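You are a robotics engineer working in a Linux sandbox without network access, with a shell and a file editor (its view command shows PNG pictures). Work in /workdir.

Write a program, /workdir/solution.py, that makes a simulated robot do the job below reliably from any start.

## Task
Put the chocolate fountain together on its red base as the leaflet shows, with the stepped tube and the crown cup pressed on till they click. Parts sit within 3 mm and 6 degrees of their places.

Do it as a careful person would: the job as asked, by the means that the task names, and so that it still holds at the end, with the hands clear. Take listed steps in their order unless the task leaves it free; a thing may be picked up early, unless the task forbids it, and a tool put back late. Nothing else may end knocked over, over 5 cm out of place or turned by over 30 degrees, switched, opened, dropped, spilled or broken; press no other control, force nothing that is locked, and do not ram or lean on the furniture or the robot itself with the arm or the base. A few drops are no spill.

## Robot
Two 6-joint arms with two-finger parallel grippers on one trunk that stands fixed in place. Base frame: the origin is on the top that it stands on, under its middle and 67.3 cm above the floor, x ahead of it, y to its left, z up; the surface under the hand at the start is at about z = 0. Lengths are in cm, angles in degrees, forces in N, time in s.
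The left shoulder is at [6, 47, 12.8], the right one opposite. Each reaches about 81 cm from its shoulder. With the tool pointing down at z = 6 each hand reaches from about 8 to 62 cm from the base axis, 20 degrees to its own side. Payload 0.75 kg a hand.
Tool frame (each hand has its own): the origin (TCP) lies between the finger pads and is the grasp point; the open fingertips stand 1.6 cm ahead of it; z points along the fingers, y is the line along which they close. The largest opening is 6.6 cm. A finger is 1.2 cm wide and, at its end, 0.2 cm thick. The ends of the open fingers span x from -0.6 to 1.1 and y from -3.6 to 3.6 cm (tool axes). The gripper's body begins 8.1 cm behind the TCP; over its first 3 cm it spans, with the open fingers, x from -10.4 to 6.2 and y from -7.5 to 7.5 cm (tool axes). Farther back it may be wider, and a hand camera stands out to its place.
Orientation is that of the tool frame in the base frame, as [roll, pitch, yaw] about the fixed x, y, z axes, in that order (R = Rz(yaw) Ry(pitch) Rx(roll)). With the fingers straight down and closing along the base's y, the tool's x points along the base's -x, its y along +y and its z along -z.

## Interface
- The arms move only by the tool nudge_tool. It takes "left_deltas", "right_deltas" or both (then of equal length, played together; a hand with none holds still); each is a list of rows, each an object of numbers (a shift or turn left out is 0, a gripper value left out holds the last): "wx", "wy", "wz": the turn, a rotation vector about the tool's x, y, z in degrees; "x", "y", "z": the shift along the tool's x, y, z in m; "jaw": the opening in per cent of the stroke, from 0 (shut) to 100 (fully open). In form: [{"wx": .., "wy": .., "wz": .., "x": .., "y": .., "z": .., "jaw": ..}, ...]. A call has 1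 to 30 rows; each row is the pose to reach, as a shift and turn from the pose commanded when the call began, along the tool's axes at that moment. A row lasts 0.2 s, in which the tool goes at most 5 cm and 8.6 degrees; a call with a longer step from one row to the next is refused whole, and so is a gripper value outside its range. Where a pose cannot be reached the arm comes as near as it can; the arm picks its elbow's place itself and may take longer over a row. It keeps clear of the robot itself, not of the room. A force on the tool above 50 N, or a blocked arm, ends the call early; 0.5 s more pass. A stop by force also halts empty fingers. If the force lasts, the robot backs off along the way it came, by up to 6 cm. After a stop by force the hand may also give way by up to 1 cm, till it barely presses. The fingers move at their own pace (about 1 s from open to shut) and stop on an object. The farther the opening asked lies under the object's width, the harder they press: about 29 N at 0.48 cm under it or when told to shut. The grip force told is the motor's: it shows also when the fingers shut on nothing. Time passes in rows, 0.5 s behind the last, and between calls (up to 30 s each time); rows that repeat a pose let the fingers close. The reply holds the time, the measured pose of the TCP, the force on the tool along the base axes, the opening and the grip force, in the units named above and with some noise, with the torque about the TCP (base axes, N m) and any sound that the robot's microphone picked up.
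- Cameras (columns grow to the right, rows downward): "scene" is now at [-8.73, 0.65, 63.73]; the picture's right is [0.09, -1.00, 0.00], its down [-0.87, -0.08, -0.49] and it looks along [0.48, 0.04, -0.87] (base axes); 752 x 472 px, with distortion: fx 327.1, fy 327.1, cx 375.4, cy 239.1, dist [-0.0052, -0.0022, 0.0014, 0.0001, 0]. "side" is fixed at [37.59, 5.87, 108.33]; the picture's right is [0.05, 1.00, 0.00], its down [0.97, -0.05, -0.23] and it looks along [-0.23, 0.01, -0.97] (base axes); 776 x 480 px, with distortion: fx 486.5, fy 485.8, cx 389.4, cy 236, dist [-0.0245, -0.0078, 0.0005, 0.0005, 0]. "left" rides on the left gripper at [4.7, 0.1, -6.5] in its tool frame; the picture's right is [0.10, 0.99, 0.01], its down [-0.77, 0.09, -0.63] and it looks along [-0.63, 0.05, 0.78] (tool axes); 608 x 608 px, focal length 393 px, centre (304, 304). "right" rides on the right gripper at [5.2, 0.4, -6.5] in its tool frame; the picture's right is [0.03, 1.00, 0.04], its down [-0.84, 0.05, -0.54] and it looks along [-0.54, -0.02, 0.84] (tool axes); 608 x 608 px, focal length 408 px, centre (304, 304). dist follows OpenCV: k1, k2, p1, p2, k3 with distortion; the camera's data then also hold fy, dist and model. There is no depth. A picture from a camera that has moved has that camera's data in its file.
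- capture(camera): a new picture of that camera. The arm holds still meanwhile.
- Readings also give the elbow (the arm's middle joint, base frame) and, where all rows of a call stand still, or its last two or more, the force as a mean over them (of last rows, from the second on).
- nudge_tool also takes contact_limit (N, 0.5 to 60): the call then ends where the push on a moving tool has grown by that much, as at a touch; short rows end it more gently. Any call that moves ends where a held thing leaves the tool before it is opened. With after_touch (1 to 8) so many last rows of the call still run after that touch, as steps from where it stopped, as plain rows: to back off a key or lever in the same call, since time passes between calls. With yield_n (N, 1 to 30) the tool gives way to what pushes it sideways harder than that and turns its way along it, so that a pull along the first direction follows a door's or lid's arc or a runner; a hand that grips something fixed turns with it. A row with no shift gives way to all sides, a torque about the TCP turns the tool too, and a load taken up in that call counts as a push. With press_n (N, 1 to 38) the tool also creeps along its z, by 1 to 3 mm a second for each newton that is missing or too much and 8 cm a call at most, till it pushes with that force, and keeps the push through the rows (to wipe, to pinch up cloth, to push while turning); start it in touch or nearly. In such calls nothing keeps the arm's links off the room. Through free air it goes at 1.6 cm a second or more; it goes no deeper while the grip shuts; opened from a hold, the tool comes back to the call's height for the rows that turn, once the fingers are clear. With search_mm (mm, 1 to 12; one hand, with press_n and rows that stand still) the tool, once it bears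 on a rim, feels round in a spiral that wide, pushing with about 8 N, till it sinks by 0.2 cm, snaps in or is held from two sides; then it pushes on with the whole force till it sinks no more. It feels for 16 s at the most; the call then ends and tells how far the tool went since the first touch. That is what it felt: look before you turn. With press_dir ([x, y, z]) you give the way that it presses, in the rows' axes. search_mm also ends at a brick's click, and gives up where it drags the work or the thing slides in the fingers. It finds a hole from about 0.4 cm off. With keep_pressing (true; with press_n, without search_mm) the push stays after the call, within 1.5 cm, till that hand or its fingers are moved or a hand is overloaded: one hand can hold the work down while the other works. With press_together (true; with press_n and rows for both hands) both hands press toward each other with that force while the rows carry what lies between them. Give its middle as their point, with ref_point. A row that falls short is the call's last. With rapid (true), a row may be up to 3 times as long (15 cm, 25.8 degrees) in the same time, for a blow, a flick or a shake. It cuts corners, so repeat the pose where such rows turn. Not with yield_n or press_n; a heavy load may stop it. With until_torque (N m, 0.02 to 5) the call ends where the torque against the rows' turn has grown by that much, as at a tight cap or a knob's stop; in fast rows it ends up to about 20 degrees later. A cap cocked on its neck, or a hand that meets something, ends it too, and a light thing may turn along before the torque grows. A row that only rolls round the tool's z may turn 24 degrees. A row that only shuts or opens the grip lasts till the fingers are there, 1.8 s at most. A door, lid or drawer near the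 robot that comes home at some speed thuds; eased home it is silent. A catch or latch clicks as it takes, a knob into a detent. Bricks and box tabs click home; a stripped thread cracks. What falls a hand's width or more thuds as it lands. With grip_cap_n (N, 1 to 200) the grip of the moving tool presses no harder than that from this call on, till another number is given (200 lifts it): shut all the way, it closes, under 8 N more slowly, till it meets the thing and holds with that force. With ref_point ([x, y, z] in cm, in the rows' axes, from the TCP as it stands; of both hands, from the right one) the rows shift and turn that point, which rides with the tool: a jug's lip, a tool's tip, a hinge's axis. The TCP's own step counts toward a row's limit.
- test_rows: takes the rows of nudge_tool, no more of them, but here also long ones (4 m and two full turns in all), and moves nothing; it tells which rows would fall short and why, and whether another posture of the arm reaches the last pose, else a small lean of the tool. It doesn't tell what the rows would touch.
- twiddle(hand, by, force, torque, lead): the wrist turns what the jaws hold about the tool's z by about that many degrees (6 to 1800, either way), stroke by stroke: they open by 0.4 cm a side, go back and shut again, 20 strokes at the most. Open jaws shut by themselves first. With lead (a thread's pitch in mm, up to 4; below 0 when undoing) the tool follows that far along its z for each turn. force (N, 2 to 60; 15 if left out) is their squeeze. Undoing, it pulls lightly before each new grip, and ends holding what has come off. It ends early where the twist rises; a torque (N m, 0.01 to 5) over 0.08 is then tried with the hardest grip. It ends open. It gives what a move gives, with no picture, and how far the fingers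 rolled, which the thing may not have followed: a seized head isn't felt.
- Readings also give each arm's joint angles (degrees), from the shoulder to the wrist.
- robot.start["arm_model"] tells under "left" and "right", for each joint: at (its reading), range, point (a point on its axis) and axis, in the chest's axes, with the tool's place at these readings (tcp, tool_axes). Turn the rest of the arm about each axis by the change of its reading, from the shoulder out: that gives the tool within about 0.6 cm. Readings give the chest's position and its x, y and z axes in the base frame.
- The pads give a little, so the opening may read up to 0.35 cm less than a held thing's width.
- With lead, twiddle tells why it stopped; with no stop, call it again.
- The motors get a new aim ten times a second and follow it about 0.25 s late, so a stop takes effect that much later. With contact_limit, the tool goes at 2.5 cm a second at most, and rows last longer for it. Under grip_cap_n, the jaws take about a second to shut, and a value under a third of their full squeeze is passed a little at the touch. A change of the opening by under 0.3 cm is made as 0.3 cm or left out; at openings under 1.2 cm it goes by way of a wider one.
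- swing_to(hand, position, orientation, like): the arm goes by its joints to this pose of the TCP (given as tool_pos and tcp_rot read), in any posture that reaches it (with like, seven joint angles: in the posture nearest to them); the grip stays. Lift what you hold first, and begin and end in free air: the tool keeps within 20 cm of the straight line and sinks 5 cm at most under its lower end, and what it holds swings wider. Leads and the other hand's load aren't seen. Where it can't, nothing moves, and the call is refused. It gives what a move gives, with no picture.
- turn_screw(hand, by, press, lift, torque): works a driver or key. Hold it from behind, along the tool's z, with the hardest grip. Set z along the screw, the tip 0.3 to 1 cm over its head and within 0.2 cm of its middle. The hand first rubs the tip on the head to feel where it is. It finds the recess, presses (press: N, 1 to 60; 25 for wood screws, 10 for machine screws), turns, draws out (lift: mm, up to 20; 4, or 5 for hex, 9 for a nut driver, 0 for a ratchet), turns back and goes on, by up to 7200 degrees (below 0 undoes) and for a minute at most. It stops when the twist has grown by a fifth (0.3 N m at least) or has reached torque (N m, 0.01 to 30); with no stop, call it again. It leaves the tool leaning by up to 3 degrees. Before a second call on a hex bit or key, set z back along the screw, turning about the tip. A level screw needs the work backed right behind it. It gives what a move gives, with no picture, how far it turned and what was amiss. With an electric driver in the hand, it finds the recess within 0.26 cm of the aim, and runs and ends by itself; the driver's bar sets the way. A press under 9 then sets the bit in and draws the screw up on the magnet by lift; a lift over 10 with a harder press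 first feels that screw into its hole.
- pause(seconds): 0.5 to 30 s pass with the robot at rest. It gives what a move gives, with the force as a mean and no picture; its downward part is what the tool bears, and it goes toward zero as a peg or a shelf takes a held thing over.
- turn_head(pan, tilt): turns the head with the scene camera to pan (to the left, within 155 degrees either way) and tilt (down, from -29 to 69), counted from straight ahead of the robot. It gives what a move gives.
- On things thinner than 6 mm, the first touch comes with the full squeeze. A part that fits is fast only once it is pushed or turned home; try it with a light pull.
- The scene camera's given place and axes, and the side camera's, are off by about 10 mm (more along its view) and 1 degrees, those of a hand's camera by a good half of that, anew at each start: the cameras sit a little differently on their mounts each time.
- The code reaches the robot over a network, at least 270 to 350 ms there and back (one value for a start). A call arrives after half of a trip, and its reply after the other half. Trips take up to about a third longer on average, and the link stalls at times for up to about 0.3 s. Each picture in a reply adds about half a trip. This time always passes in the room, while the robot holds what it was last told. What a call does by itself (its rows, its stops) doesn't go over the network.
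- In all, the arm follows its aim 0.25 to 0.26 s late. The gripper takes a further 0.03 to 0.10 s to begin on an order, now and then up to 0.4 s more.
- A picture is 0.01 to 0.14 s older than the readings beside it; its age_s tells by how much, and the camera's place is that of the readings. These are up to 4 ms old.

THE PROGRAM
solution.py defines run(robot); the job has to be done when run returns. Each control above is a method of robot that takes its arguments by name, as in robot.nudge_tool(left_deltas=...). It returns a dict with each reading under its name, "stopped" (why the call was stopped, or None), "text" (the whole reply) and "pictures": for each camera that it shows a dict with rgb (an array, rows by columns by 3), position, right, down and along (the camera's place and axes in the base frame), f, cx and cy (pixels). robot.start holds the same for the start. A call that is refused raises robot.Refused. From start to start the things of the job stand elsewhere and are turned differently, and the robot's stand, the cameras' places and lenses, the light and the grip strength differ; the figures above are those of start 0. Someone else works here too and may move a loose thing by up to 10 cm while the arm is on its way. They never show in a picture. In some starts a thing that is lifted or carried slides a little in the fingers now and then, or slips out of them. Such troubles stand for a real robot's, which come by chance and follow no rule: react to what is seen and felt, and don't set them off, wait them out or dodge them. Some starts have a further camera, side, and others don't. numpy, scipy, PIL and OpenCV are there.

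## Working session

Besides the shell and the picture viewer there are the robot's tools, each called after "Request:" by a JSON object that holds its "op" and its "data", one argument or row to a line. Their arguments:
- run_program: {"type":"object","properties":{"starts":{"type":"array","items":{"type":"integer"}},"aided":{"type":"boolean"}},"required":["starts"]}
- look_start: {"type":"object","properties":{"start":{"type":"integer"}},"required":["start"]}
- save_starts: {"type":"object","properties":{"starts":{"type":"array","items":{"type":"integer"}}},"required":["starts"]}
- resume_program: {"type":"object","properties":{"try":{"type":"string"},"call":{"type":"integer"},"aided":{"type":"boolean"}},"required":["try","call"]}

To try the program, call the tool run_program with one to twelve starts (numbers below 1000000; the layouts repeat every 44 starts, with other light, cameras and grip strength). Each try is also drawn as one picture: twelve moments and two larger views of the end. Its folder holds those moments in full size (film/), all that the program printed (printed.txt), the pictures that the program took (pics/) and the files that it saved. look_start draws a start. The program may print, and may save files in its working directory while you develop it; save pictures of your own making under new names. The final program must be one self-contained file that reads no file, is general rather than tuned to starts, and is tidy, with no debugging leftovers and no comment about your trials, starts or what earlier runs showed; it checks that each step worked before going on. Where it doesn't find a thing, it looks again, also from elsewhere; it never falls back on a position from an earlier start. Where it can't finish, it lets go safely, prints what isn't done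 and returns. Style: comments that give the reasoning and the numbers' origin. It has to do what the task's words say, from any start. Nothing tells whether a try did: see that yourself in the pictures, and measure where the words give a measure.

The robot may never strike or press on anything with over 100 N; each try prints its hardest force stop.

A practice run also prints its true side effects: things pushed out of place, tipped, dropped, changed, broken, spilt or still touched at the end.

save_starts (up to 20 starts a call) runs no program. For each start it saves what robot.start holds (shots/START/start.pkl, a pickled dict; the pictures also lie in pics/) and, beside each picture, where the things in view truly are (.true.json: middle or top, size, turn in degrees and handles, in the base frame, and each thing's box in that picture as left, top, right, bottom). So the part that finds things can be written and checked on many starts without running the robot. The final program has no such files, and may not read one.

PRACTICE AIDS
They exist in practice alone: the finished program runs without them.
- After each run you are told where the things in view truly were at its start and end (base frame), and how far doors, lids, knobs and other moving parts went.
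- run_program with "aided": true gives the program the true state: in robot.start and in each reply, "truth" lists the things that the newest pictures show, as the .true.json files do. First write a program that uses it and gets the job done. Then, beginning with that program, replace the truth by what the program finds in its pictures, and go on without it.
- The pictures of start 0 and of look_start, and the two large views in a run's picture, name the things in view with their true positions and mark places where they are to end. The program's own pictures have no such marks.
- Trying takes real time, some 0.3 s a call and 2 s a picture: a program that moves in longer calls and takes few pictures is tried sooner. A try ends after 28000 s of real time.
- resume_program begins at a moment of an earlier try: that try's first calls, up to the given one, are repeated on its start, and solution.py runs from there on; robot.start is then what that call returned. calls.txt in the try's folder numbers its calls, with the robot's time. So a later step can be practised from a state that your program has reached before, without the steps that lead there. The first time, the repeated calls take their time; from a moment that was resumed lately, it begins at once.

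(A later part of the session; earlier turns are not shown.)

```bash
cd /workdir && cat src/b_shapes.py src/c_belief.py src/d_vision.py
```

```text
# ------------------------------------------------------------------------------------------------ shapes

class Lathe:
    """A solid of revolution. The profile runs up the outside and down the inside, in rows of radius, height
    and how plainly that corner shows as an edge, from 0 to 1."""

    def __init__(self, profile):
        profile = np.array(profile, float)
        self.start, self.sharp = profile[:, :2], profile[:, 2]
        self.run = np.roll(self.start, -1, 0) - self.start
        self.radius, self.height = self.start.max(0)
        self.skin = np.vstack([ring(r, z, int(8 * r) + 3) for start, run in zip(self.start, self.run)
                               for r, z in np.linspace(start, start + run, int(norm(run)) + 1, endpoint=False)])

    def lines(self, eye, step):
        """Points and tangents, about `step` apart, on the corners and on the outline as seen from `eye`."""
        points, tangents = [], []
        for (r, z), (dr, dz), sharp in zip(self.start, self.run, self.sharp):
            if sharp:
                circle = ring(r, z, int(sharp * np.clip(2 * np.pi * r / step, 10, 80)))
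                points.append(circle)
                tangents.append(circle[:, [Y, X, Z]] * [-1 / r, 1 / r, 0])
            if dz > 0.05:
                # A cone's outline lies where its tangent plane passes through the eye.
                cosine = (r + (eye[Z] - z) * dr / dz) / max(norm(eye[:2]), 1e-6)
                if abs(cosine) < 0.95:
                    length = np.hypot(dr, dz)
                    count = int(np.clip(length / step, 1, 30))
                    for angle in np.arctan2(eye[Y], eye[X]) + np.arccos(cosine) * np.array([1, -1]):
                        out = np.array([np.cos(angle), np.sin(angle), 0])
                        along = dr * out + dz * UP
                        points.append(r * out + z * UP + np.outer((np.arange(count) + 0.5) / count, along))
                        tangents.append(np.tile(along / length, (count, 1)))
        return np.vstack(points), np.vstack(tangents)

    def hides(self, eye, points):
        """Which points have this solid between themselves and the eye."""
        ray = eye - points
        length = norm(ray, axis=1, keepdims=True)
        ray = ray / length
        (r, z), (dr, dz) = self.start.T, self.run.T
        r = r - 0.004 * np.sign(dz)  # a hair thinner, so that an outline does not hide itself
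        dz = np.where(abs(dz) < 1e-4, 1e-4, dz)
        r_here, r_rate = r + dr / dz * (points[:, 2:] - z), dr / dz * ray[:, 2:]
        a = (ray[:, :2] ** 2).sum(1, keepdims=True) - r_rate ** 2
        b = (ray[:, :2] * points[:, :2]).sum(1, keepdims=True) - r_here * r_rate
        c = (points[:, :2] ** 2).sum(1, keepdims=True) - r_here ** 2
        square = b * b - a * c
        hidden = np.zeros(len(points), bool)
        for sign in (1, -1):
            far = (sign * np.sqrt(np.maximum(square, 0)) - b) / (a + 1e-12)
            share = (points[:, 2:] + far * ray[:, 2:] - z) / dz
            hidden |= ((square > 0) & (far > 0.06) & (far < length) & (share >= 0) & (share <= 1)).any(1)
        return hidden


class Screw(Lathe):
    """A lathe with a right-handed flight round it."""

    def __init__(self, profile, radius, foot, pitch, turns, thickness):
        super().__init__(profile)
        self.radius, self.foot, self.pitch, self.turns, self.thickness = radius, foot, pitch, turns, thickness
        self.skin = np.vstack([self.skin, self.flight(8)])

    def flight(self, per_turn):
        way = np.linspace(0, self.turns, per_turn * self.turns)
        angle = 2 * np.pi * way
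        return np.c_[self.radius * np.cos(angle), self.radius * np.sin(angle), self.foot + self.pitch * way]

    def lines(self, eye, step):
        points, tangents = super().lines(eye, step)
        rim = self.flight(int(np.clip(5 / step, 10, 30)))
        along = np.gradient(rim, axis=0)
        # Of the rim's upper and lower corner, the one that stands out against the background is the edge.
        normal = np.cross(along, eye - rim)
        rim[:, Z] += self.thickness / 2 * np.tanh(4 * (normal * rim)[:, :2].sum(1) / (normal[:, Z] + 1e-9))
        return np.vstack([points, rim]), np.vstack([tangents, along / norm(along, axis=1, keepdims=True)])

    def hides(self, eye, points):
        ray = eye - points
        nearest = -(ray * points)[:, :2].sum(1) / (ray * ray)[:, :2].sum(1)
        share = nearest + np.linspace(-1, 1, 11)[:, None] * self.radius / norm(ray[:, :2], axis=1)
        path = points + np.maximum(share, 0.15 / norm(ray, axis=1))[..., None] * ray
        way = (path[..., Z] - self.foot) / self.pitch
        storey = np.floor(way - np.unwrap(bearing(path), period=360, axis=0) / 360)
        inside = (norm(path[..., :2], axis=-1) < self.radius) & (way > 0) & (way < self.turns)
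        return super().hides(eye, points) | ((storey[1:] != storey[:-1]) & inside[1:] & inside[:-1]).any(0)


def tier(radius, height, knee, bore):
    """The three tiers share one make: a two-sloped skirt under a collar 1.28 high and 0.39 thick."""
    return Lathe([(radius, 0, 1), (*knee, 0), (bore + 0.39, height - 1.28, 1), (bore + 0.39, height, 1),
                  (bore, height, 1), (bore, height - 1.54, 1), (knee[0] - 0.2, knee[1] - 0.2, 0), (radius - 0.3, 0, 0)])


BASE, BASIN, AUGER, WIDE, LARGE = "base", "basin", "auger", "wide tube", "large tier"
STEPPED, MIDDLE, SMALL, CROWN, GUIDE = "stepped tube", "middle tier", "small tier", "crown cup", "auger guide"

# The product's proportions, measured in close-up pictures. A set is made to one factor in width and one in
# height, both about 0.93, which the filter finds.
SHAPES = {
    BASE: Lathe([(7.6, 0, 0), (7.6, 0.9, 0), (8.2, 0.9, 1), (7.45, 6.2, 0), (7.37, 6.35, 1), (1.19, 6.77, 1),
                 (1.19, 8.09, 0), (0.95, 8.4, 1), (0.38, 8.4, 0), (0.38, 10.1, 0), (0, 10.1, 0), (0, 0, 0)]),
    BASIN: Lathe([(6.0, 0, 1), (8.6, 2.99, 1), (8.6, 4.6, 1), (8.27, 4.6, 1), (8.27, 3.17, 1), (5.88, 0.28, 1),
                  (1.68, 0.28, 1), (1.5, 1.6, 1), (1.23, 1.6, 1), (1.23, 0, 1)]),
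    AUGER: Screw([(1.05, 0, 1), (1.05, 2.2, 1), (0.39, 2.5, 0), (0.39, 9, 0), (0.39, 15.8, 0), (0.39, 18.45, 0),
                  (0.2, 18.8, 1), (0, 18.8, 0), (0, 0, 0)], radius=1.12, foot=2.4, pitch=1.9, turns=7, thickness=0.14),
    WIDE: Lathe([(2.7, 0, 1), (2.7, 0.25, 1), (1.95, 0.6, 1), (1.95, 6.4, 0), (2.4, 7.0, 1), (1.95, 7.0, 1),
                 (1.95, 9.2, 1), (1.72, 9.2, 1), (1.72, 8.0, 0), (1.58, 8.0, 0), (1.58, 0, 0)]),
    LARGE: tier(5.8, 3.8, (4.52, 1.87), 2.04),
    STEPPED: Lathe([(1.48, 0, 1), (1.63, 0.25, 0), (1.63, 1.0, 0), (2.02, 1.0, 0.6), (2.02, 3.2, 0.3), (1.82, 3.2, 0),
                    (1.82, 7.0, 0.3), (1.63, 7.0, 0), (1.63, 10.0, 0), (1.53, 10.2, 1), (1.3, 10.2, 1), (1.3, 0, 1)]),
    MIDDLE: tier(4.7, 3.5, (3.67, 1.62), 1.85),
    SMALL: tier(3.7, 3.2, (3.05, 1.47), 1.66),
    CROWN: Lathe([(2.0, 0, 1), (2.0, 0.93, 0), (2.6, 1.79, 0), (2.6, 2.8, 1), (2.27, 2.8, 1), (2.27, 2.0, 0),
                  (1.8, 1.2, 0), (1.3, 1.2, 1), (1.3, 1.0, 1), (1.65, 1.0, 0), (1.65, 0, 0)]),
    GUIDE: Lathe([(0.86, 0, 1), (0.86, 2.57, 0), (1.06, 2.77, 0), (1.06, 4.0, 0), (0.93, 4.2, 1), (0, 4.2, 0),
                  (0, 0, 0)]),
}

# The edges of the finger at +y that its camera sees, in tool axes, with y counted from half the opening: from
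# its back to the tip, across the tip, and back along the inner face.
FINGER_EDGE = np.array([[1.612, 1.91, -2.5], [0.791, 0.043, 1.663], [-0.208, 0, 1.57], [-2.158, 0.524, -4.0]])


def box(low, high):
    return np.array([[x, y, z] for x in (low[X], high[X]) for y in (low[Y], high[Y]) for z in (low[Z], high[Z])], float)


def on_both_fingers(points, opening):
    points = np.asarray(points) + [0, opening / 2, 0]
    return [points, points * [1, -1, 1]]


def hand_blocks(opening):
    """Convex pieces that cover a hand, in tool axes: the two fingers' blades and roots, then its body."""
    blade = np.vstack([FINGER_EDGE, [[-0.2, 0.2, 1.6], [-1.7, 1.9, -2.5], [1.7, 0.4, -2.5]]])
    root = np.vstack([box([-1.7, 0.4, -2.5], [1.6, 1.9, -2.5]), box([-2.6, 0.55, -5.5], [2.6, 2.7, -4.2])])
    body = [box([-2.3, -7.5, -9.5], [2.3, 7.5, -5.5]), box([-3, -3.5, -22], [3, 3.5, -9]),
            box([-10.4, -2.4, -13], [-2, 2.4, -8]), box([2, -0.9, -8], [6.2, 0.9, -6])]
    return on_both_fingers(blade, opening) + on_both_fingers(root, opening), body


# ------------------------------------------------------------------------------------------------ belief

class Belief:
    """Mean and covariance of all unknowns. A pose is described by a chain: a list of fixed matrices and of
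    slices of six unknowns, each of which stands for a small shift and turn at that place of the chain."""

    def __init__(self):
        self.mean, self.cov = np.zeros(0), np.zeros((0, 0))
        self.size = self.add([0.06, 0.05])
        self.mean[self.size] = 0.93
        self.table = self.add([0, 0, 0.7, 0, 0, 0])

    def add(self, spread):
        block = slice(len(self.mean), len(self.mean) + len(spread))
        self.mean, self.cov = np.pad(self.mean, (0, len(spread))), np.pad(self.cov, (0, len(spread)))
        self.loosen(block, spread)
        return block

    def drop_from(self, index):
        self.mean, self.cov = self.mean[:index], self.cov[:index, :index]

    def loosen(self, block, spread):
        self.cov[block, block] += np.diag(np.square(spread))

    def renew(self, block, spread, keep=0.0):
        """Forgets a block, all but the share `keep`."""
        self.mean[block] *= keep
        self.cov[block, :] *= keep
        self.cov[:, block] *= keep
        self.loosen(block, np.multiply(spread, np.sqrt(1 - keep ** 2)))

    def pose(self, chain, mean=None):
        return self.trace(chain, self.mean if mean is None else mean)[0]

    @staticmethod
    def trace(chain, mean):
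        """A chain's pose, and its frame at each of its blocks."""
        pose, stops = np.eye(4), []
        for item in chain:
            if isinstance(item, slice):
                pose = pose @ rigid(mean[item])
                stops.append((item, pose))
            else:
                pose = pose @ item
        return pose, stops

    def relative(self, chain, viewer, mean):
        """The pose of `chain` in the frame of `viewer`, and how the unknowns shift it, turn it (both in its own
        axes) and size it: a matrix of eight rows."""
        (pose, stops), (origin, viewer_stops) = self.trace(chain, mean), self.trace(viewer, mean)
        slopes, back = np.zeros((8, len(mean))), inv(pose)
        for sign, group in ((1, stops), (-1, viewer_stops)):
            for block, frame in group:
                local = back @ frame
                axes, (x, y, z) = local[:3, :3], local[:3, 3]
                slopes[:3, block] += sign * np.hstack([axes, np.array([[0, -z, y], [z, 0, -x], [-y, x, 0]]) @ axes])
                slopes[3:6, block.start + 3:block.stop] += sign * axes
        slopes[6:, self.size] = np.eye(2)
        return inv(origin) @ pose, slopes

    def stretch(self, mean=None):
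        width, height = (self.mean if mean is None else mean)[self.size]
        return np.diag([width, width, height, 1.0])

    def corrected(self, slopes, weight, pull):
        """Mean and covariance after a measurement, given as information (weight, pull) on slopes @ change."""
        cross = self.cov @ slopes.T
        gain = cross @ inv(np.eye(len(pull)) + weight @ slopes @ cross)
        cov = self.cov - gain @ weight @ cross.T
        return self.mean + gain @ pull, (cov + cov.T) / 2


class Part:
    """A piece of the fountain: on the table, in a hand or on the tower."""

    def __init__(self, name, belief):
        self.name, self.shape, self.belief = name, SHAPES[name], belief
        # The share of its outline that has to lie on edges. The cream auger and the mirroring tube are faint.
        self.match = 0.3 if name in (AUGER, STEPPED) else 0.42
        self.keyed = name == AUGER  # with its flight and its square socket, it matters how that one is turned
        self.spins = range(0, 360, 60) if self.keyed else [0]
        self.lean = 90 if name == STEPPED else 0  # how it most likely rests
        self.block = belief.add(np.zeros(6))
        self.support = self.anchor = self.tail = None

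    def put(self, support, anchor, spread, tail=np.eye(4)):
        """Takes the part to be at anchor @ tail on its support (a part, an arm, or None for the table), give or
        take `spread` in the anchor's axes."""
        self.support, self.anchor, self.tail = support, anchor, tail
        self.belief.renew(self.block, spread)

    def forget(self):
        self.support = self.anchor = None

    @property
    def known(self):
        return self.anchor is not None

    def chain(self):
        return (self.support.chain() if self.support else [self.belief.table]) + [self.anchor, self.block, self.tail]

    @property
    def pose(self):
        return self.belief.pose(self.chain())

    @property
    def skin(self):
        return apply(self.pose @ self.belief.stretch(), self.shape.skin)

    @property
    def radius(self):
        return self.shape.radius * self.belief.stretch()[X, X]

    @property
    def height(self):
        return self.shape.height * self.belief.stretch()[Z, Z]


# ------------------------------------------------------------------------------------------------ vision

EDGE_NOISE = 0.7  # pixels by which one edge point strays
OUTLINE_NOISE = 0.4  # pixels by which light and shade shift a whole outline
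EDGE_COUNT = 30  # the points of one outline share their errors, so they count as this many at most


def blur(image, sigma):
    return cv2.GaussianBlur(image, (0, 0), sigma)


class View:
    """A picture, the chain of its camera, and maps of its edges."""

    def __init__(self, picture, chain):
        self.rgb, self.chain = picture["rgb"].astype(np.float32), chain
        self.focal = np.array([picture["f"], picture.get("fy", picture["f"])])
        self.centre = np.array([picture["cx"], picture["cy"]]) - 0.5
        self.dist = picture.get("dist")
        self.clear = np.zeros(self.rgb.shape[:2], np.uint8)
        self.clear[4:-4, 4:-4] = 1
        # Contrast is counted relative to brightness, and against a floor that rises with the picture's grain.
        smooth = blur(self.rgb, 0.8)
        level = blur(self.rgb, 2.0) + 25
        dx, dy = (cv2.Sobel(smooth, -1, *order) / (8 * level) for order in ((1, 0), (0, 1)))
        xx, yy, xy = (blur(product.mean(2), 0.6) for product in (dx * dx, dy * dy, dx * dy))
        slope = np.sqrt(xx + yy)
        self.floor = 0.005 + np.percentile(slope[::4, ::4], 30)
        ridge = np.maximum(slope - 0.8 * blur(slope, 2.5), 0) ** 2
        strength = ridge / (ridge + (0.5 * self.floor) ** 2)
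        # An edge's direction is kept as a complex number of twice its angle, which is blind to its sign.
        self.field = strength * (xx - yy + 2j * xy) / (xx + yy + 1e-9)
        self.soft_field = blur(self.field.real, 0.9) + 1j * blur(self.field.imag, 0.9)

    def pixels(self, points):
        """Projects points that are given in the camera's frame."""
        flat = points[..., :2] / np.maximum(points[..., 2:], 0.3)
        if self.dist is not None:
            k1, k2, p1, p2, k3 = self.dist
            r2 = np.minimum((flat * flat).sum(-1, keepdims=True), 3)
            flat = flat * (1 + r2 * (k1 + r2 * (k2 + r2 * k3)) + 2 * (flat @ [p2, p1])[..., None]) + r2 * [p2, p1]
        return flat * self.focal + self.centre

    def project(self, solid, points, tangents):
        """Pixels and unit normals of a shape's edge points; `solid` leads from the shape to the camera."""
        pixels = self.pixels(apply(solid, points))
        along = self.pixels(apply(solid, points + 0.01 * tangents)) - pixels
        return pixels, along[..., ::-1] * [1, -1] / (norm(along, axis=-1, keepdims=True) + 1e-12)

    @staticmethod
    def at(image, pixels):
        column = np.clip(pixels[..., 0] + 0.5, 0, image.shape[1] - 1).astype(int)
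        row = np.clip(pixels[..., 1] + 0.5, 0, image.shape[0] - 1).astype(int)
        return image[row, column]

    def agreement(self, field, pixels, normals):
        """Near 1 on an edge that runs the expected way, and 0 on average elsewhere."""
        return (self.at(field, pixels) * ((normals[..., 0] - 1j * normals[..., 1]) ** 2).astype(np.complex64)).real

    def cover(self, corners):
        """Marks as hidden what lies behind a convex block, given in the camera's frame."""
        if corners[:, Z].max() > 1:
            hull = cv2.convexHull(np.clip(self.pixels(corners), -5000, 5000).astype(np.int32))
            cv2.fillConvexPoly(self.clear, hull, 0)
            cv2.polylines(self.clear, [hull], True, 0, 7)

    def offsets(self, pixels, normals, slack):
        """For each point, the way along its normal to the edge within about `slack` pixels, and a weight."""
        steps = np.arange(-2 * round(3 * slack + 3), 2 * round(3 * slack + 3) + 1) / 2
        sideways = np.arange(-2, 3)[:, None, None] * (normals[:, ::-1] * [1, -1])[:, None, None]
        grid = pixels[:, None, None] + steps[:, None] * normals[:, None, None] + sideways
        cut = cv2.remap(self.rgb, grid.reshape(len(pixels), -1, 2).astype(np.float32), None, cv2.INTER_LINEAR,
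                        borderMode=cv2.BORDER_REPLICATE).reshape(len(pixels), 5, -1, 3).mean(1)
        change = ndimage.gaussian_filter1d(cut, 1.3, 1, order=1) / (cut.mean(1, keepdims=True) + 25)
        slope = 2 * np.sqrt((change ** 2).mean(2))
        ridge = np.maximum(slope - 0.6 * ndimage.gaussian_filter1d(slope, 5, 1), 0)[:, 1:-1] ** 2
        before, here, after = slope[:, :-2], slope[:, 1:-1], slope[:, 2:]
        peak = (here > before) & (here >= after)
        place = steps[1:-1] + peak * 0.25 * (before - after) / np.minimum(before - 2 * here + after, -1e-9)
        vote = peak * ridge / (ridge + self.floor ** 2) * np.exp(-0.5 * (place / slack) ** 2)
        total = vote.sum(1)
        return (vote * place).sum(1) / (total + 1e-9), total / (total + 0.25)

    def motion(self, pose, stretch, points):
        """How edge points move in the picture as their shape is shifted, turned and sized: (n, 2, 8)."""
        local = points * np.diag(stretch)[:3]
        nudges = [*np.eye(3), *(np.cross(axis, local) for axis in np.eye(3)), points * [1, 1, 0], points * UP]
        pixels = self.pixels(apply(pose, local))
        return np.stack([self.pixels(apply(pose, local + 1e-4 * nudge)) - pixels for nudge in nudges], -1) / 1e-4


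def camera_pose(picture):
    pose = shift(picture["position"])
    pose[:3, :3] = Rotation.from_matrix(np.c_[picture["right"], picture["down"], picture["along"]]).as_matrix()
    return pose


def best_guess(view, pixels, normals, motion, cov):
    """The change within `cov` that lays most of an outline on edges, found by narrowing random trials."""
    values, vectors = np.linalg.eigh(cov)
    root = vectors * np.sqrt(np.maximum(values, 0))
    every = max(1, len(pixels) // 90)
    pixels, normals, motion = pixels[::every], normals[::every], motion[::every]
    _, reach, modes = np.linalg.svd((motion @ root).reshape(-1, len(cov)) / np.sqrt(len(pixels)), full_matrices=False)
    if reach[0] < 0.6:
        return np.zeros(len(cov))
    modes, reach = root @ modes[reach > 0.3].T, reach[reach > 0.3]
    effect = (motion @ modes).reshape(-1, len(reach)).T.astype(np.float32)
    dice = np.random.default_rng(0)
    trials = 1.2 * dice.standard_normal((int(np.clip(300 * reach[0], 500, 5000)), len(reach)))
    for step in (4, 3, 2, 1.4, 1, 0.6, 0):
        moved = pixels.astype(np.float32) + (trials.astype(np.float32) @ effect).reshape(len(trials), -1, 2)
        score = view.agreement(view.soft_field, moved, normals).mean(1) - 0.006 * (trials ** 2).sum(1)
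        best = trials[np.argsort(-score)[:20]]
        scatter = dice.standard_normal((480, len(reach))) * np.minimum(step / reach, 0.2 * step)
        trials = np.vstack([best, np.tile(best, (24, 1)) + scatter])
    return modes @ trials[0]


class Fit:
    """A part's outline matched to one picture. `score` is the share of it that lies on edges (None if too little
    of it is in sight); `accept` passes what the match tells on to the belief."""

    def __init__(self, view, part, others):
        self.view, self.part, self.others, self.belief = view, part, others, part.belief
        self.mean, self.cov, self.score = self.belief.mean, self.belief.cov, None
        if not self.draw():
            return
        cross = self.cov @ self.slopes.T
        prior = self.slopes @ cross
        guess = best_guess(view, self.pixels, self.normals, self.motion, prior)
        self.mean = self.mean + cross @ np.linalg.lstsq(prior, guess, rcond=1e-10)[0]
        for slack in (1.5, 1.2, 1.0, 0.8, 0.8, 0.8):
            if not self.draw(anew=slack > 1):
                return
            self.refine(slack)
        self.draw(anew=False)
        self.score = float(view.agreement(view.field, self.pixels, self.normals).mean())

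    def draw(self, anew=True):
        belief, view, shape = self.belief, self.view, self.part.shape
        pose, self.slopes = belief.relative(self.part.chain(), view.chain, self.mean)
        stretch = belief.stretch(self.mean)
        if anew:
            eye = inv(pose @ stretch)[:3, 3]
            four_pixels = 4 * norm(eye - UP * shape.height / 2) / view.focal[0]
            points, tangents = shape.lines(eye, min(four_pixels, shape.radius / 6))
            in_camera = apply(pose @ stretch, points)
            shown = (in_camera[:, Z] > 2) & (view.at(view.clear, view.pixels(in_camera)) > 0)
            facing = ~shape.hides(eye, points)
            shown &= facing
            camera = belief.pose(view.chain, self.mean)
            for other in self.others:
                into = inv(belief.pose(other.chain(), self.mean) @ stretch) @ camera
                shown[shown] = ~other.shape.hides(into[:3, 3], apply(into, in_camera[shown]))
            if shown.sum() < max(14, 0.25 * facing.sum()):
                return False
            self.points, self.tangents = points[shown], tangents[shown]
        self.pixels, self.normals = view.project(pose @ stretch, self.points, self.tangents)
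        self.motion = view.motion(pose, stretch, self.points)
        self.motion[..., 3 + Z] *= self.part.keyed
        return True

    def refine(self, slack):
        offset, trust = self.view.offsets(self.pixels, self.normals, slack)
        rows = np.einsum("nij,ni->nj", self.motion, self.normals)
        trust *= min(1, EDGE_COUNT / max(trust.sum(), 1)) / EDGE_NOISE ** 2
        weighted, shared = rows.T * trust, self.normals.T * trust
        weighted -= weighted @ self.normals @ inv(shared @ self.normals + np.eye(2) / OUTLINE_NOISE ** 2) @ shared
        so_far = rows @ self.slopes @ (self.mean - self.belief.mean)
        self.mean, self.cov = self.belief.corrected(self.slopes, weighted @ rows, weighted @ (offset + so_far))

    @property
    def good(self):
        return self.score is not None and self.score > self.part.match

    def accept(self):
        self.belief.mean, self.belief.cov = self.mean, self.cov


def true_mount(view, mount, opening):
    """Where a hand's camera really sits, from the outline of its fingers; also how well that outline matched."""
    points, tangents = [], []
    for corners in on_both_fingers(FINGER_EDGE, opening):
        for first, last, count in zip(corners, corners[1:], (24, 10, 30)):
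            points.append(np.linspace(first, last, count + 2)[1:-1])
            tangents.append(np.tile(last - first, (count, 1)))
    points, tangents = np.vstack(points), np.vstack(tangents)
    spread = np.array([0.45, 0.45, 0.7, 0.007, 0.007, 0.007])  # the stated error of a hand camera's data
    # The fingers are nearly black, so a first, coarse match goes to the outline of all that is dark.
    bright = blur(view.rgb.max(2), 1.2)
    dark = cv2.morphologyEx(np.uint8(bright < 0.42 * np.percentile(bright, 70)), cv2.MORPH_OPEN, np.ones((5, 5)))
    stencil = View({"rgb": blur(np.dstack([200.0 * dark] * 3), 1), "f": view.focal[0], "cx": view.centre[0] + 0.5,
                    "cy": view.centre[1] + 0.5}, None)
    fault = np.zeros(6)
    for slack in (25, 18, 12, 8, 5, 3, 2, 1.5, 1, 0.8, 0.8, 0.8):
        pixels, normals = view.project(inv(mount @ rigid(fault)), points, tangents)
        offset, trust = (stencil if slack > 2 else view).offsets(pixels, normals, slack)
        inside = view.at(stencil.clear, pixels)
        moved = [view.pixels(apply(inv(mount @ rigid(fault + 1e-5 * axis)), points)) for axis in np.eye(6)]
        rows = ((np.array(moved) - pixels) * normals).sum(-1) / 1e-5
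        weighted = rows * trust * inside / min(slack, 5) ** 2
        fault += np.linalg.solve(weighted @ rows.T + np.diag(spread ** -2), weighted @ offset - fault / spread ** 2)
    return mount @ rigid(fault), (trust * inside).sum() / inside.sum()
```

```bash
cd /workdir && cat src/f_room.py src/g_cell.py src/i_plan.py
```

```text
# ---------------------------------------------------------------------------------------------- free room

# Balls that cover a hand, as x, y, z in tool axes and radius. A finger's y counts from half the opening.
HAND_BALLS = np.array([[0, 0, -16, 4], [0, 0, -12, 4], [-4, 0, -11, 3], [-8, 0, -10.7, 3], [-9.5, 0, -12.5, 3],
                       [3.5, 0, -8.5, 1.5], [5.2, 0, -7, 1.4], *([0, y, -8.2, 2.8] for y in (-5.4, -1.8, 1.8, 5.4))])
FINGER_BALLS = np.array([[0.3, 0.6, 0, 0.3], [0, 1.1, -2.4, 1.5], [0, 1.6, -4.6, 2.2]])
# The camera's pole leans back from the origin to the head; each arm has a turret and a box behind it.
FIXED_BALLS = np.vstack([
    np.linspace([0, 0, 4, 3.5], [-15, 0, 60, 2.5], 16), [[0, 0, 0, 6.5], [-13, 0, 65, 8]],
    *(np.array([[0, 0, -9, 9.5], [0, 0, -1, 7.5], [-13, 0, -10, 8.5]]) + [*at, 0] for at in SHOULDER.values())])
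FEET = [box([-16, y - 13, 0], [18, y + 13, 1.5]) for _, y, _ in SHOULDER.values()]  # of the arms, and of the pole
FEET.append(np.vstack([ring(9, 0, 12), ring(7.5, 9, 12)]))
PARKED = np.array([0.0, -30, -5, 0, 100, 0])  # drawn back and high, out of the other arm's way

Ways = namedtuple("Ways", "ease index postures")


def balls_between(first, last, count, radius):
    centres = np.moveaxis(np.linspace(first, last, count), 0, -2)
    return np.concatenate([centres, np.full(centres.shape[:-1] + (1,), radius)], -1)


def moved_balls(pose, balls):
    centres = apply(pose, balls[:, :3])
    return np.concatenate([centres, np.broadcast_to(balls[:, 3:], centres.shape[:-1] + (1,))], -1)


def part_balls(part):
    """Balls that cover a part, in its own frame."""
    if part.radius < 2.9:
        return balls_between(UP * part.radius / 2, UP * (part.height - part.radius / 2), 7, part.radius)
    thick = part.height / 2
    return np.c_[ring(part.radius - 0.7 * thick, thick, 12), np.full(12, 1.1 * thick)]


def arm_balls(side, joints, opening, load=None):
    """Balls that cover the upper arm, the forearm and the hand with its load."""
    elbow, tool = skeleton(side, joints)
    fingers = FINGER_BALLS + [0, opening / 2, 0, 0]
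    hand = np.vstack([HAND_BALLS, fingers, fingers * [1, -1, 1, 1]] + ([] if load is None else [load]))
    waist, upper = links(side, joints)[:2]
    return (moved_balls(waist @ upper, balls_between(0 * UP, UPPER_ARM[Z] * UP, 6, 5.5)),
            balls_between(elbow, apply(tool, -HAND * UP), 7, 3.8), moved_balls(tool, hand))


def gap(balls, others):
    """The least distance between two sets of balls."""
    one, two = balls[..., :3], others[..., :3]
    square = (one ** 2).sum(-1)[..., None] + (two ** 2).sum(-1)[..., None, :] - 2 * one @ np.swapaxes(two, -1, -2)
    return (np.sqrt(np.maximum(square, 0)) - balls[..., 3:] - others[..., None, :, 3]).min((-1, -2))


class Room:
    """All that an arm must keep clear of: the table, points on things, and balls on the rest of the robot."""

    FAR = 6.0  # distances beyond this are all the same to the planner

    def __init__(self, side, table, points, balls):
        self.side, self.table, self.tree = side, table, cKDTree(points)
        self.balls = np.vstack([FIXED_BALLS, balls])

    def clearance(self, joints, opening, load=None):
        upper, fore, hand = arm_balls(self.side, joints, opening, load)
        own = np.concatenate([fore, hand], -2)
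        things = self.tree.query(own[..., :3], eps=0.05, distance_upper_bound=self.FAR + 4)[0]
        things = (np.minimum(things, own[..., Z] - self.table + 0.5) - own[..., 3]).min(-1)
        itself = gap(hand, np.concatenate([upper, fore[..., :5, :]], -2)) + 1.5
        return np.minimum(np.minimum(things, self.FAR), np.minimum(gap(own, self.balls), itself))

    def ease(self, joints, opening, load=None):
        """How well an arm works in a posture, from 0 (not at all) to 1: it should be clear of things, off its
        end stops, and straight neither in the wrist nor in the elbow, where small moves need large turns."""
        ease = np.nan_to_num(np.minimum(joints[..., 4] - 12, joints[..., 2] + 68) / 25, nan=-1)
        ease = np.clip(np.minimum(ease, (leeway(joints) - 4) / 15), 0, 1)
        possible = ease > 0
        if possible.any():
            ease[possible] *= np.clip(self.clearance(joints[possible], opening, load) / 2, 0, 1) ** 0.5
        return ease

    def rate(self, ways, opening, liking=1.0):
        """Rates ways (a stack of lists of tool poses); gives those that can be gone, the easiest first."""
        joints = inverse(self.side, ways)
        joints[np.nan_to_num(abs(np.diff(joints, axis=1)), nan=999).max((1, 2), initial=0) > 50] = np.nan
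        untwisted = 1 - 0.1 * np.nan_to_num(abs(joints[:, 0, 3:]).sum(-1)) / 360
        ease = self.ease(joints, opening).min(-1) * untwisted * liking
        index = np.argsort(-ease)[:(ease > 0).sum()]
        return Ways(ease[index], index, joints[index])

    def route(self, start, goal, opening, load=None):
        """Postures by which the arm gets from start to goal, with as much air round it as can be had."""
        ends = self.clearance(np.array([start, goal]), opening, load)

        def clear(first, last):
            way = np.linspace(first, last, int(abs((last - first) * SWEEP).max() / 2.5) + 2)
            # Close to an end that has little air itself, less is asked for.
            away = abs(way[:, None] - [start, goal]).max(-1)
            return (self.clearance(way, opening, load) > np.minimum((ends - 0.5 + away / 15).min(-1), air)).all()

        for air in (4, 2.5, 1.5):
            route = connect(start, goal, clear)
            if route:
                return route
        raise Trouble(f"the {self.side} arm finds no free way")


def connect(start, goal, clear):
    """Grows random branches from both postures until two of them can be joined; None if that doesn't happen."""
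    if clear(start, goal):
        return [start, goal]
    dice = np.random.default_rng(0)
    trees = [[start]], [[goal]]
    for scatter in np.geomspace(1.5, 35, 300):
        via = start + np.clip(dice.uniform(-0.3, 1.3), 0, 1) * (goal - start)
        # Drawing the arm back and up is the likeliest way round things; the wrist keeps the hand's slope.
        drawn = dice.uniform(0, min(scatter / 8, 1)) * (PARKED - via)[1:3]
        via = via + np.r_[0, drawn, 0, -drawn.sum() * np.cos(np.radians(via[3])), 0] + scatter * dice.standard_normal(6)
        via = np.clip(via, [-170, -50, -66, -170, 18, -170], JOINT_HIGH - 5)
        if apply(forward("left", np.r_[0, via[1:]]), -HAND * UP)[X] < SHOULDER["left"][X] + 6:
            continue  # a wrist right over the shoulder leaves the posture undefined
        joined = []
        for tree in trees:
            for branch in sorted(tree, key=lambda way: norm((way[-1] - via) * SWEEP) + 20 * len(way))[:2]:
                if clear(branch[-1], via):
                    tree.append(branch + [via])
                    joined.append(branch)
                    break
        if len(joined) == 2:
            return joined[0] + [via] + joined[1][::-1]
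    return None


# ---------------------------------------------------------------------------------------------- work cell

BALL_CORNERS = np.vstack([ring(1, 0, 8), ring(0.7, 0.7, 6), ring(0.7, -0.7, 6), UP, -UP])

Guess = namedtuple("Guess", "bonus support anchor spread tail")  # how likely it seems, and arguments for Part.put
Outcome = namedtuple("Outcome", "match guess middle mean cov")


class Cell:
    """The robot among the things: taking pictures, measuring parts in them, and getting about."""

    def __init__(self, robot):
        self.robot, self.belief, self.readings = robot, Belief(), dict(robot.start)
        self.arms = {side: Arm(robot, side, self.belief, self.readings) for side in SHOULDER}
        self.parts = {name: Part(name, self.belief) for name in SHAPES}
        self.scene_fault = self.belief.add([0.7, 0.7, 1.3, 0.013, 0.013, 0.013])  # its stated error
        self.clutter = np.zeros((0, 3))  # points on the things that are no parts

    @property
    def table(self):
        return self.belief.mean[self.belief.table][Z]

    def known(self, *without):
        return [part for part in self.parts.values() if part.known and part not in without]

    def tower(self, *without):
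        return [part for part in self.known(*without) if part.name == BASE or isinstance(part.support, Part)]

    def other(self, arm):
        return next(other for other in self.arms.values() if other is not arm)

    def look(self, camera, picture=None):
        """A view from a camera, in which all that the robot hides is marked."""
        picture = picture or self.robot.capture(camera=camera)["pictures"][camera]
        carrier = self.arms.get(camera)
        view = View(picture, carrier.camera_chain() if carrier else [camera_pose(picture), self.scene_fault])
        into_camera = inv(self.belief.pose(view.chain))
        balls = [FIXED_BALLS]
        for arm in self.arms.values():
            fingers, body = hand_blocks(arm.opening)
            for block in fingers if arm is carrier else fingers + body:
                view.cover(apply(into_camera @ arm.pose, block))
            balls += arm_balls(arm.side, arm.joints, arm.opening)[:2]
        for ball in moved_balls(into_camera, np.vstack(balls)):
            if ball[Z] > 3 * ball[3]:
                view.cover(ball[:3] + ball[3] * BALL_CORNERS)
        return view

    def fit(self, view, part):
        return Fit(view, part, self.known(part))

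    def measure(self, view, *parts):
        """Corrects the belief by each part that the view shows where it is expected; gives those parts."""
        seen = []
        for part in parts:
            fit = self.fit(view, part)
            if fit.good:
                fit.accept()
                seen.append(part)
        return seen

    def track(self, view, part, block, spread):
        """Measures a part, allowing that a block of the belief may have jumped by about `spread`; True if seen."""
        fit, cov = self.fit(view, part), self.belief.cov
        if fit.score is not None:
            self.belief.cov = cov.copy()
            self.belief.loosen(block, spread)
            jumped = self.fit(view, part)
            self.belief.cov = cov
            if jumped.good and jumped.score > fit.score + 0.05:
                fit = jumped
        if fit.good:
            fit.accept()
        return fit.good

    def sight(self, view, part):
        """How well a view should show a part: near and whole is best."""
        skin = apply(inv(self.belief.pose(view.chain)), part.skin)
        return view.at(view.clear, view.pixels(skin)).mean() ** 3 * view.focal[0] / norm(skin.mean(0))

    def choose(self, part, guesses, views, match):
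        """Tries each guess on the four views that show it best. The part is put where the best one leads if that
        reaches `match`, and is forgotten otherwise. Gives the part's middle for each guess, the best first."""
        before, outcomes = (self.belief.mean, self.belief.cov), []
        for guess in guesses:
            self.belief.mean, self.belief.cov = map(np.copy, before)
            part.put(*guess[1:])
            total, weight = 0.0, 0.5
            for view in sorted(views, key=lambda view: -self.sight(view, part))[:4]:
                fit = self.fit(view, part)
                if fit.score is not None:
                    fit.accept()
                    total, weight = total + self.sight(view, part) * fit.score, weight + self.sight(view, part)
            outcomes.append(Outcome(total / weight, guess, part.skin.mean(0), self.belief.mean, self.belief.cov))
        outcomes.sort(key=lambda outcome: -outcome.match - outcome.guess.bonus)
        self.belief.mean, self.belief.cov = before
        part.forget()
        if outcomes and outcomes[0].match > match:
            part.put(*outcomes[0].guess[1:])
            self.belief.mean, self.belief.cov = outcomes[0].mean, outcomes[0].cov
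        return [outcome.middle for outcome in outcomes]

    def room(self, arm, *without, other_at=None):
        """What is in an arm's way, leaving out some parts."""
        other = self.other(arm)
        points = [part.skin for part in self.known(arm.held, *without)]
        balls = arm_balls(other.side, other.posture if other_at is None else other_at, other.opening, other.load)
        return Room(arm.side, self.table, np.vstack([self.clutter, [0, 0, 0], *points]), np.vstack(balls))

    def travel(self, arm, goal):
        """Takes an arm through free room to a posture."""
        route = self.room(arm).route(arm.posture, goal, arm.opening, arm.load)
        vias = [np.clip(via + arm.joints - arm.posture, JOINT_LOW + 2, JOINT_HIGH - 2) for via in route[1:-1]]
        arm.sweep(vias + [arm.solve(forward(arm.side, goal), goal)], pace=2.2 if arm.held else 3.5)

    def park(self, arm):
        if abs(arm.posture - PARKED).max() > 8:
            self.travel(arm, PARKED)

    def aim_camera(self, arm, room, target, distance, slope, liking):
        """Aims an arm's camera at a point, as nearly from that distance and slope as the arm can do it with ease;
        `liking` rates the camera's places. False if there is no such place."""
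        distances, slopes, headings, rolls = (grid.ravel() for grid in np.meshgrid(
            distance * np.array([1, 1.25, 1.6, 2.1]), np.clip(slope + np.array([-15, 0, 12, 25]), 10, 89),
            np.arange(0, 360, 15), (0, 180)))
        # The target is put 8 degrees off the picture's middle, on the side away from the fingers.
        cameras = (shift(target) @ turn(Z, headings) @ turn(Y, 90 + slopes) @ lift(-distances) @ turn(Z, 90 + rolls)
                   @ turn(X, -8))
        places = cameras[:, :3, 3]
        sight_lines = np.linspace(target + 10 * (places - target) / distances[:, None], places, 8)
        unobstructed = np.clip(room.tree.query(sight_lines, distance_upper_bound=3)[0].min(0) / 3, 0.2, 1)
        liking = liking(places) * unobstructed * distance / distances / (1 + ((slopes - slope) / 25) ** 2)
        ways = room.rate((cameras @ inv(arm.mount))[:, None], arm.opening, liking)
        if len(ways.ease):
            self.travel(arm, ways.postures[0, 0])
        return len(ways.ease) > 0


# ---------------------------------------------------------------------------------------------- planning

# The leaflet's order. For each part: what it sits on, and how high its foot then is over that one's foot.
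SEATS = {BASIN: (BASE, 6.77), AUGER: (BASE, 8.4), WIDE: (BASIN, 0.28), LARGE: (WIDE, 4.75), STEPPED: (WIDE, 8.2),
         MIDDLE: (STEPPED, 1.25), SMALL: (STEPPED, 5.35), CROWN: (STEPPED, 9.2), GUIDE: (CROWN, 0.2)}
# For each part: radius and height of the plain stretch by which it is taken, the best slope of the fingers (0 is
# level with the camera below, 90 straight down, more has the camera on top), and the other slopes that will do.
GRIPS = {BASIN: (1.58, 1.1, 105, (72, 80, 90, 98, 112, 118, 123)),
         AUGER: (0.39, 17.2, 45, (5, 15, 25, 35, 55, 65)),
         WIDE: (1.95, 8.0, 25, (0, 10, 18, 32)),
         LARGE: (2.43, 3.2, 32, (26, 29, 35)),
         STEPPED: (1.82, 4.8, 25, (5, 12, 18, 32)),
         MIDDLE: (2.24, 2.9, 36, (28, 32, 42)),
         SMALL: (2.05, 2.6, 40, (30, 34, 48, 56)),
         CROWN: (2.6, 2.3, 60, (31, 35, 42, 50, 70, 80, 90)),
         GUIDE: (1.06, 3.4, 50, (26, 32, 40, 60, 70, 80, 90))}
PINCH = np.array([0.3, 0, 1.0])  # the fingers meet at their tips, so things are taken there and not at the TCP
SPINS = np.arange(0.0, 360, 10)
RISE = 5.0  # a part is lifted this far before it is carried: over the flat parts, yet no long fall
HOVER = 6.0  # from this far back the camera has a part well in sight, and the fingers are still clear of it

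Move = namedtuple("Move", "ease arm grip spin hover spot")  # it ends at the spot or, without one, on the seat


class Grip:
    """A way to hold a part. The part is round, so the hand may come from any side: that is the spin."""

    def __init__(self, part, slope):
        radius, height, best, _ = GRIPS[part.name]
        width, _, tall, _ = np.diag(part.belief.stretch())
        self.part, self.slope, self.height, self.width = part, slope, height * tall, 2 * radius * width
        self.opening = min(self.width + 2.2, STROKE)
        self.liking = 1 / (1 + min(abs(slope - best), 45) / 100)
        self.in_hand = shift(PINCH) @ turn(Y, -90 - slope)

    def tool(self, pose, spin):
        return pose @ turn(Z, spin) @ lift(self.height) @ inv(self.in_hand)

    def access(self, room, pose, rise):
        """The ways to have the part in this grip at a pose, and their spins."""
        spins = SPINS
        if 45 < lean(pose) < 135:  # a lying part is taken from above
            spins = np.round(bearing(-pose[Z, :3]), -1) + np.array([-20, -10, 0, 10, 20])
        ways = approaches(room, self.tool(pose, spins), self.opening, rise)
        return ways, spins[ways.index]


def approaches(room, tools, opening, rise):
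    """Rates poses of the tool on a part, each with the fingers drawn back, on the part, and raised with it by
    half of `rise` and by all of it."""
    ways = np.stack([tools @ lift(-HOVER), tools, lift(rise / 2) @ tools, lift(rise) @ tools], 1)
    return room.rate(ways, opening, 1 - abs(tools[:, Z, Y]))


def nearness(postures, others):
    """Near 1 for postures that are alike; between such, the way is short and the hand stays level."""
    return 1 / (1 + abs(postures - others).sum(-1) / 600)


class Planner:
    """Chooses the arm and the grip for a part."""

    def __init__(self, cell, part):
        self.cell, self.part = cell, part
        self.rooms = {arm: cell.room(arm, part, other_at=PARKED) for arm in cell.arms.values()}
        slopes = (GRIPS[part.name][2], *GRIPS[part.name][3])
        self.grips = [Grip(part, slope) for slope in slopes]
        # Away from the tower, the fingers may slope in any way in which the part itself leaves room for them.
        reach = 120 if part.radius < 3 else 90 - min(slopes)
        self.all_grips = self.grips + [Grip(part, 90 + off) for off in range(-120, 121, 15) if abs(off) <= reach]

    def access(self, grips, pose, rise):
        return {(arm, grip): grip.access(room, pose, rise) for arm, room in self.rooms.items() for grip in grips}

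    @staticmethod
    def link(origin, goal, spot=None):
        """The easiest move in one grip between two poses, given the access to each."""
        best = Move(0, *[None] * 5)
        for (arm, grip), (end, end_spins) in goal.items():
            start, spins = origin[arm, grip]
            ease = np.minimum.outer(start.ease, end.ease) * nearness(start.postures[:, None, -1], end.postures[:, -1])
            if grip.part.keyed and spot is None:
                ease *= np.subtract.outer(spins, end_spins) % 90 == 0
            if ease.max(initial=0) * grip.liking > best.ease:
                way = ease.max(1).argmax()
                best = Move(ease.max() * grip.liking, arm, grip, spins[way], start.postures[way, 0], spot)
        return best

    def spots(self):
        """Poses on free stretches of the table between the arms, the roomiest first."""
        part = self.part
        places = np.mgrid[18:43:6, -30:31:6, :1].reshape(3, -1).T + self.cell.table * UP
        things = np.vstack([self.cell.clutter] + [other.skin for other in self.cell.known(part)])
        free = cKDTree(things[:, :2]).query(places[:, :2])[0] - max(part.radius, part.height / 2)
        poses = [np.eye(4)] if part.name != AUGER else []  # it would hardly stay standing
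        if part.name in (AUGER, STEPPED):
            poses += [pose for group in rests(part) for pose in group[::3] if 80 < lean(pose) < 100]
        chosen = []
        for index in np.argsort(-free):
            if free[index] > 2 and all(norm(places[index] - place) > 8 for place in chosen):
                chosen.append(places[index])
        return [shift(place) @ pose for place in chosen[:10] for pose in poses]

    def next_move(self, seat, headroom):
        """The move to the seat. If that is awkward or impossible, a move to a spot from which it is easy."""
        goal = self.access(self.grips, seat, headroom)
        best = self.link(self.access(self.grips, self.part.pose, RISE), goal)
        if best.ease < 0.25 and not self.part.support:
            origin = self.access(self.all_grips, self.part.pose, RISE)
            for spot in self.spots():
                between = self.access(self.all_grips, spot, RISE)
                first = self.link(origin, between, spot)
                ease = 0.5 * min(first.ease, self.link(between, goal).ease)
                if ease > best.ease:
                    best = first._replace(ease=ease)
        if not best.ease:
            raise Trouble(f"neither arm gets at the {self.part.name}")
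        return best
```

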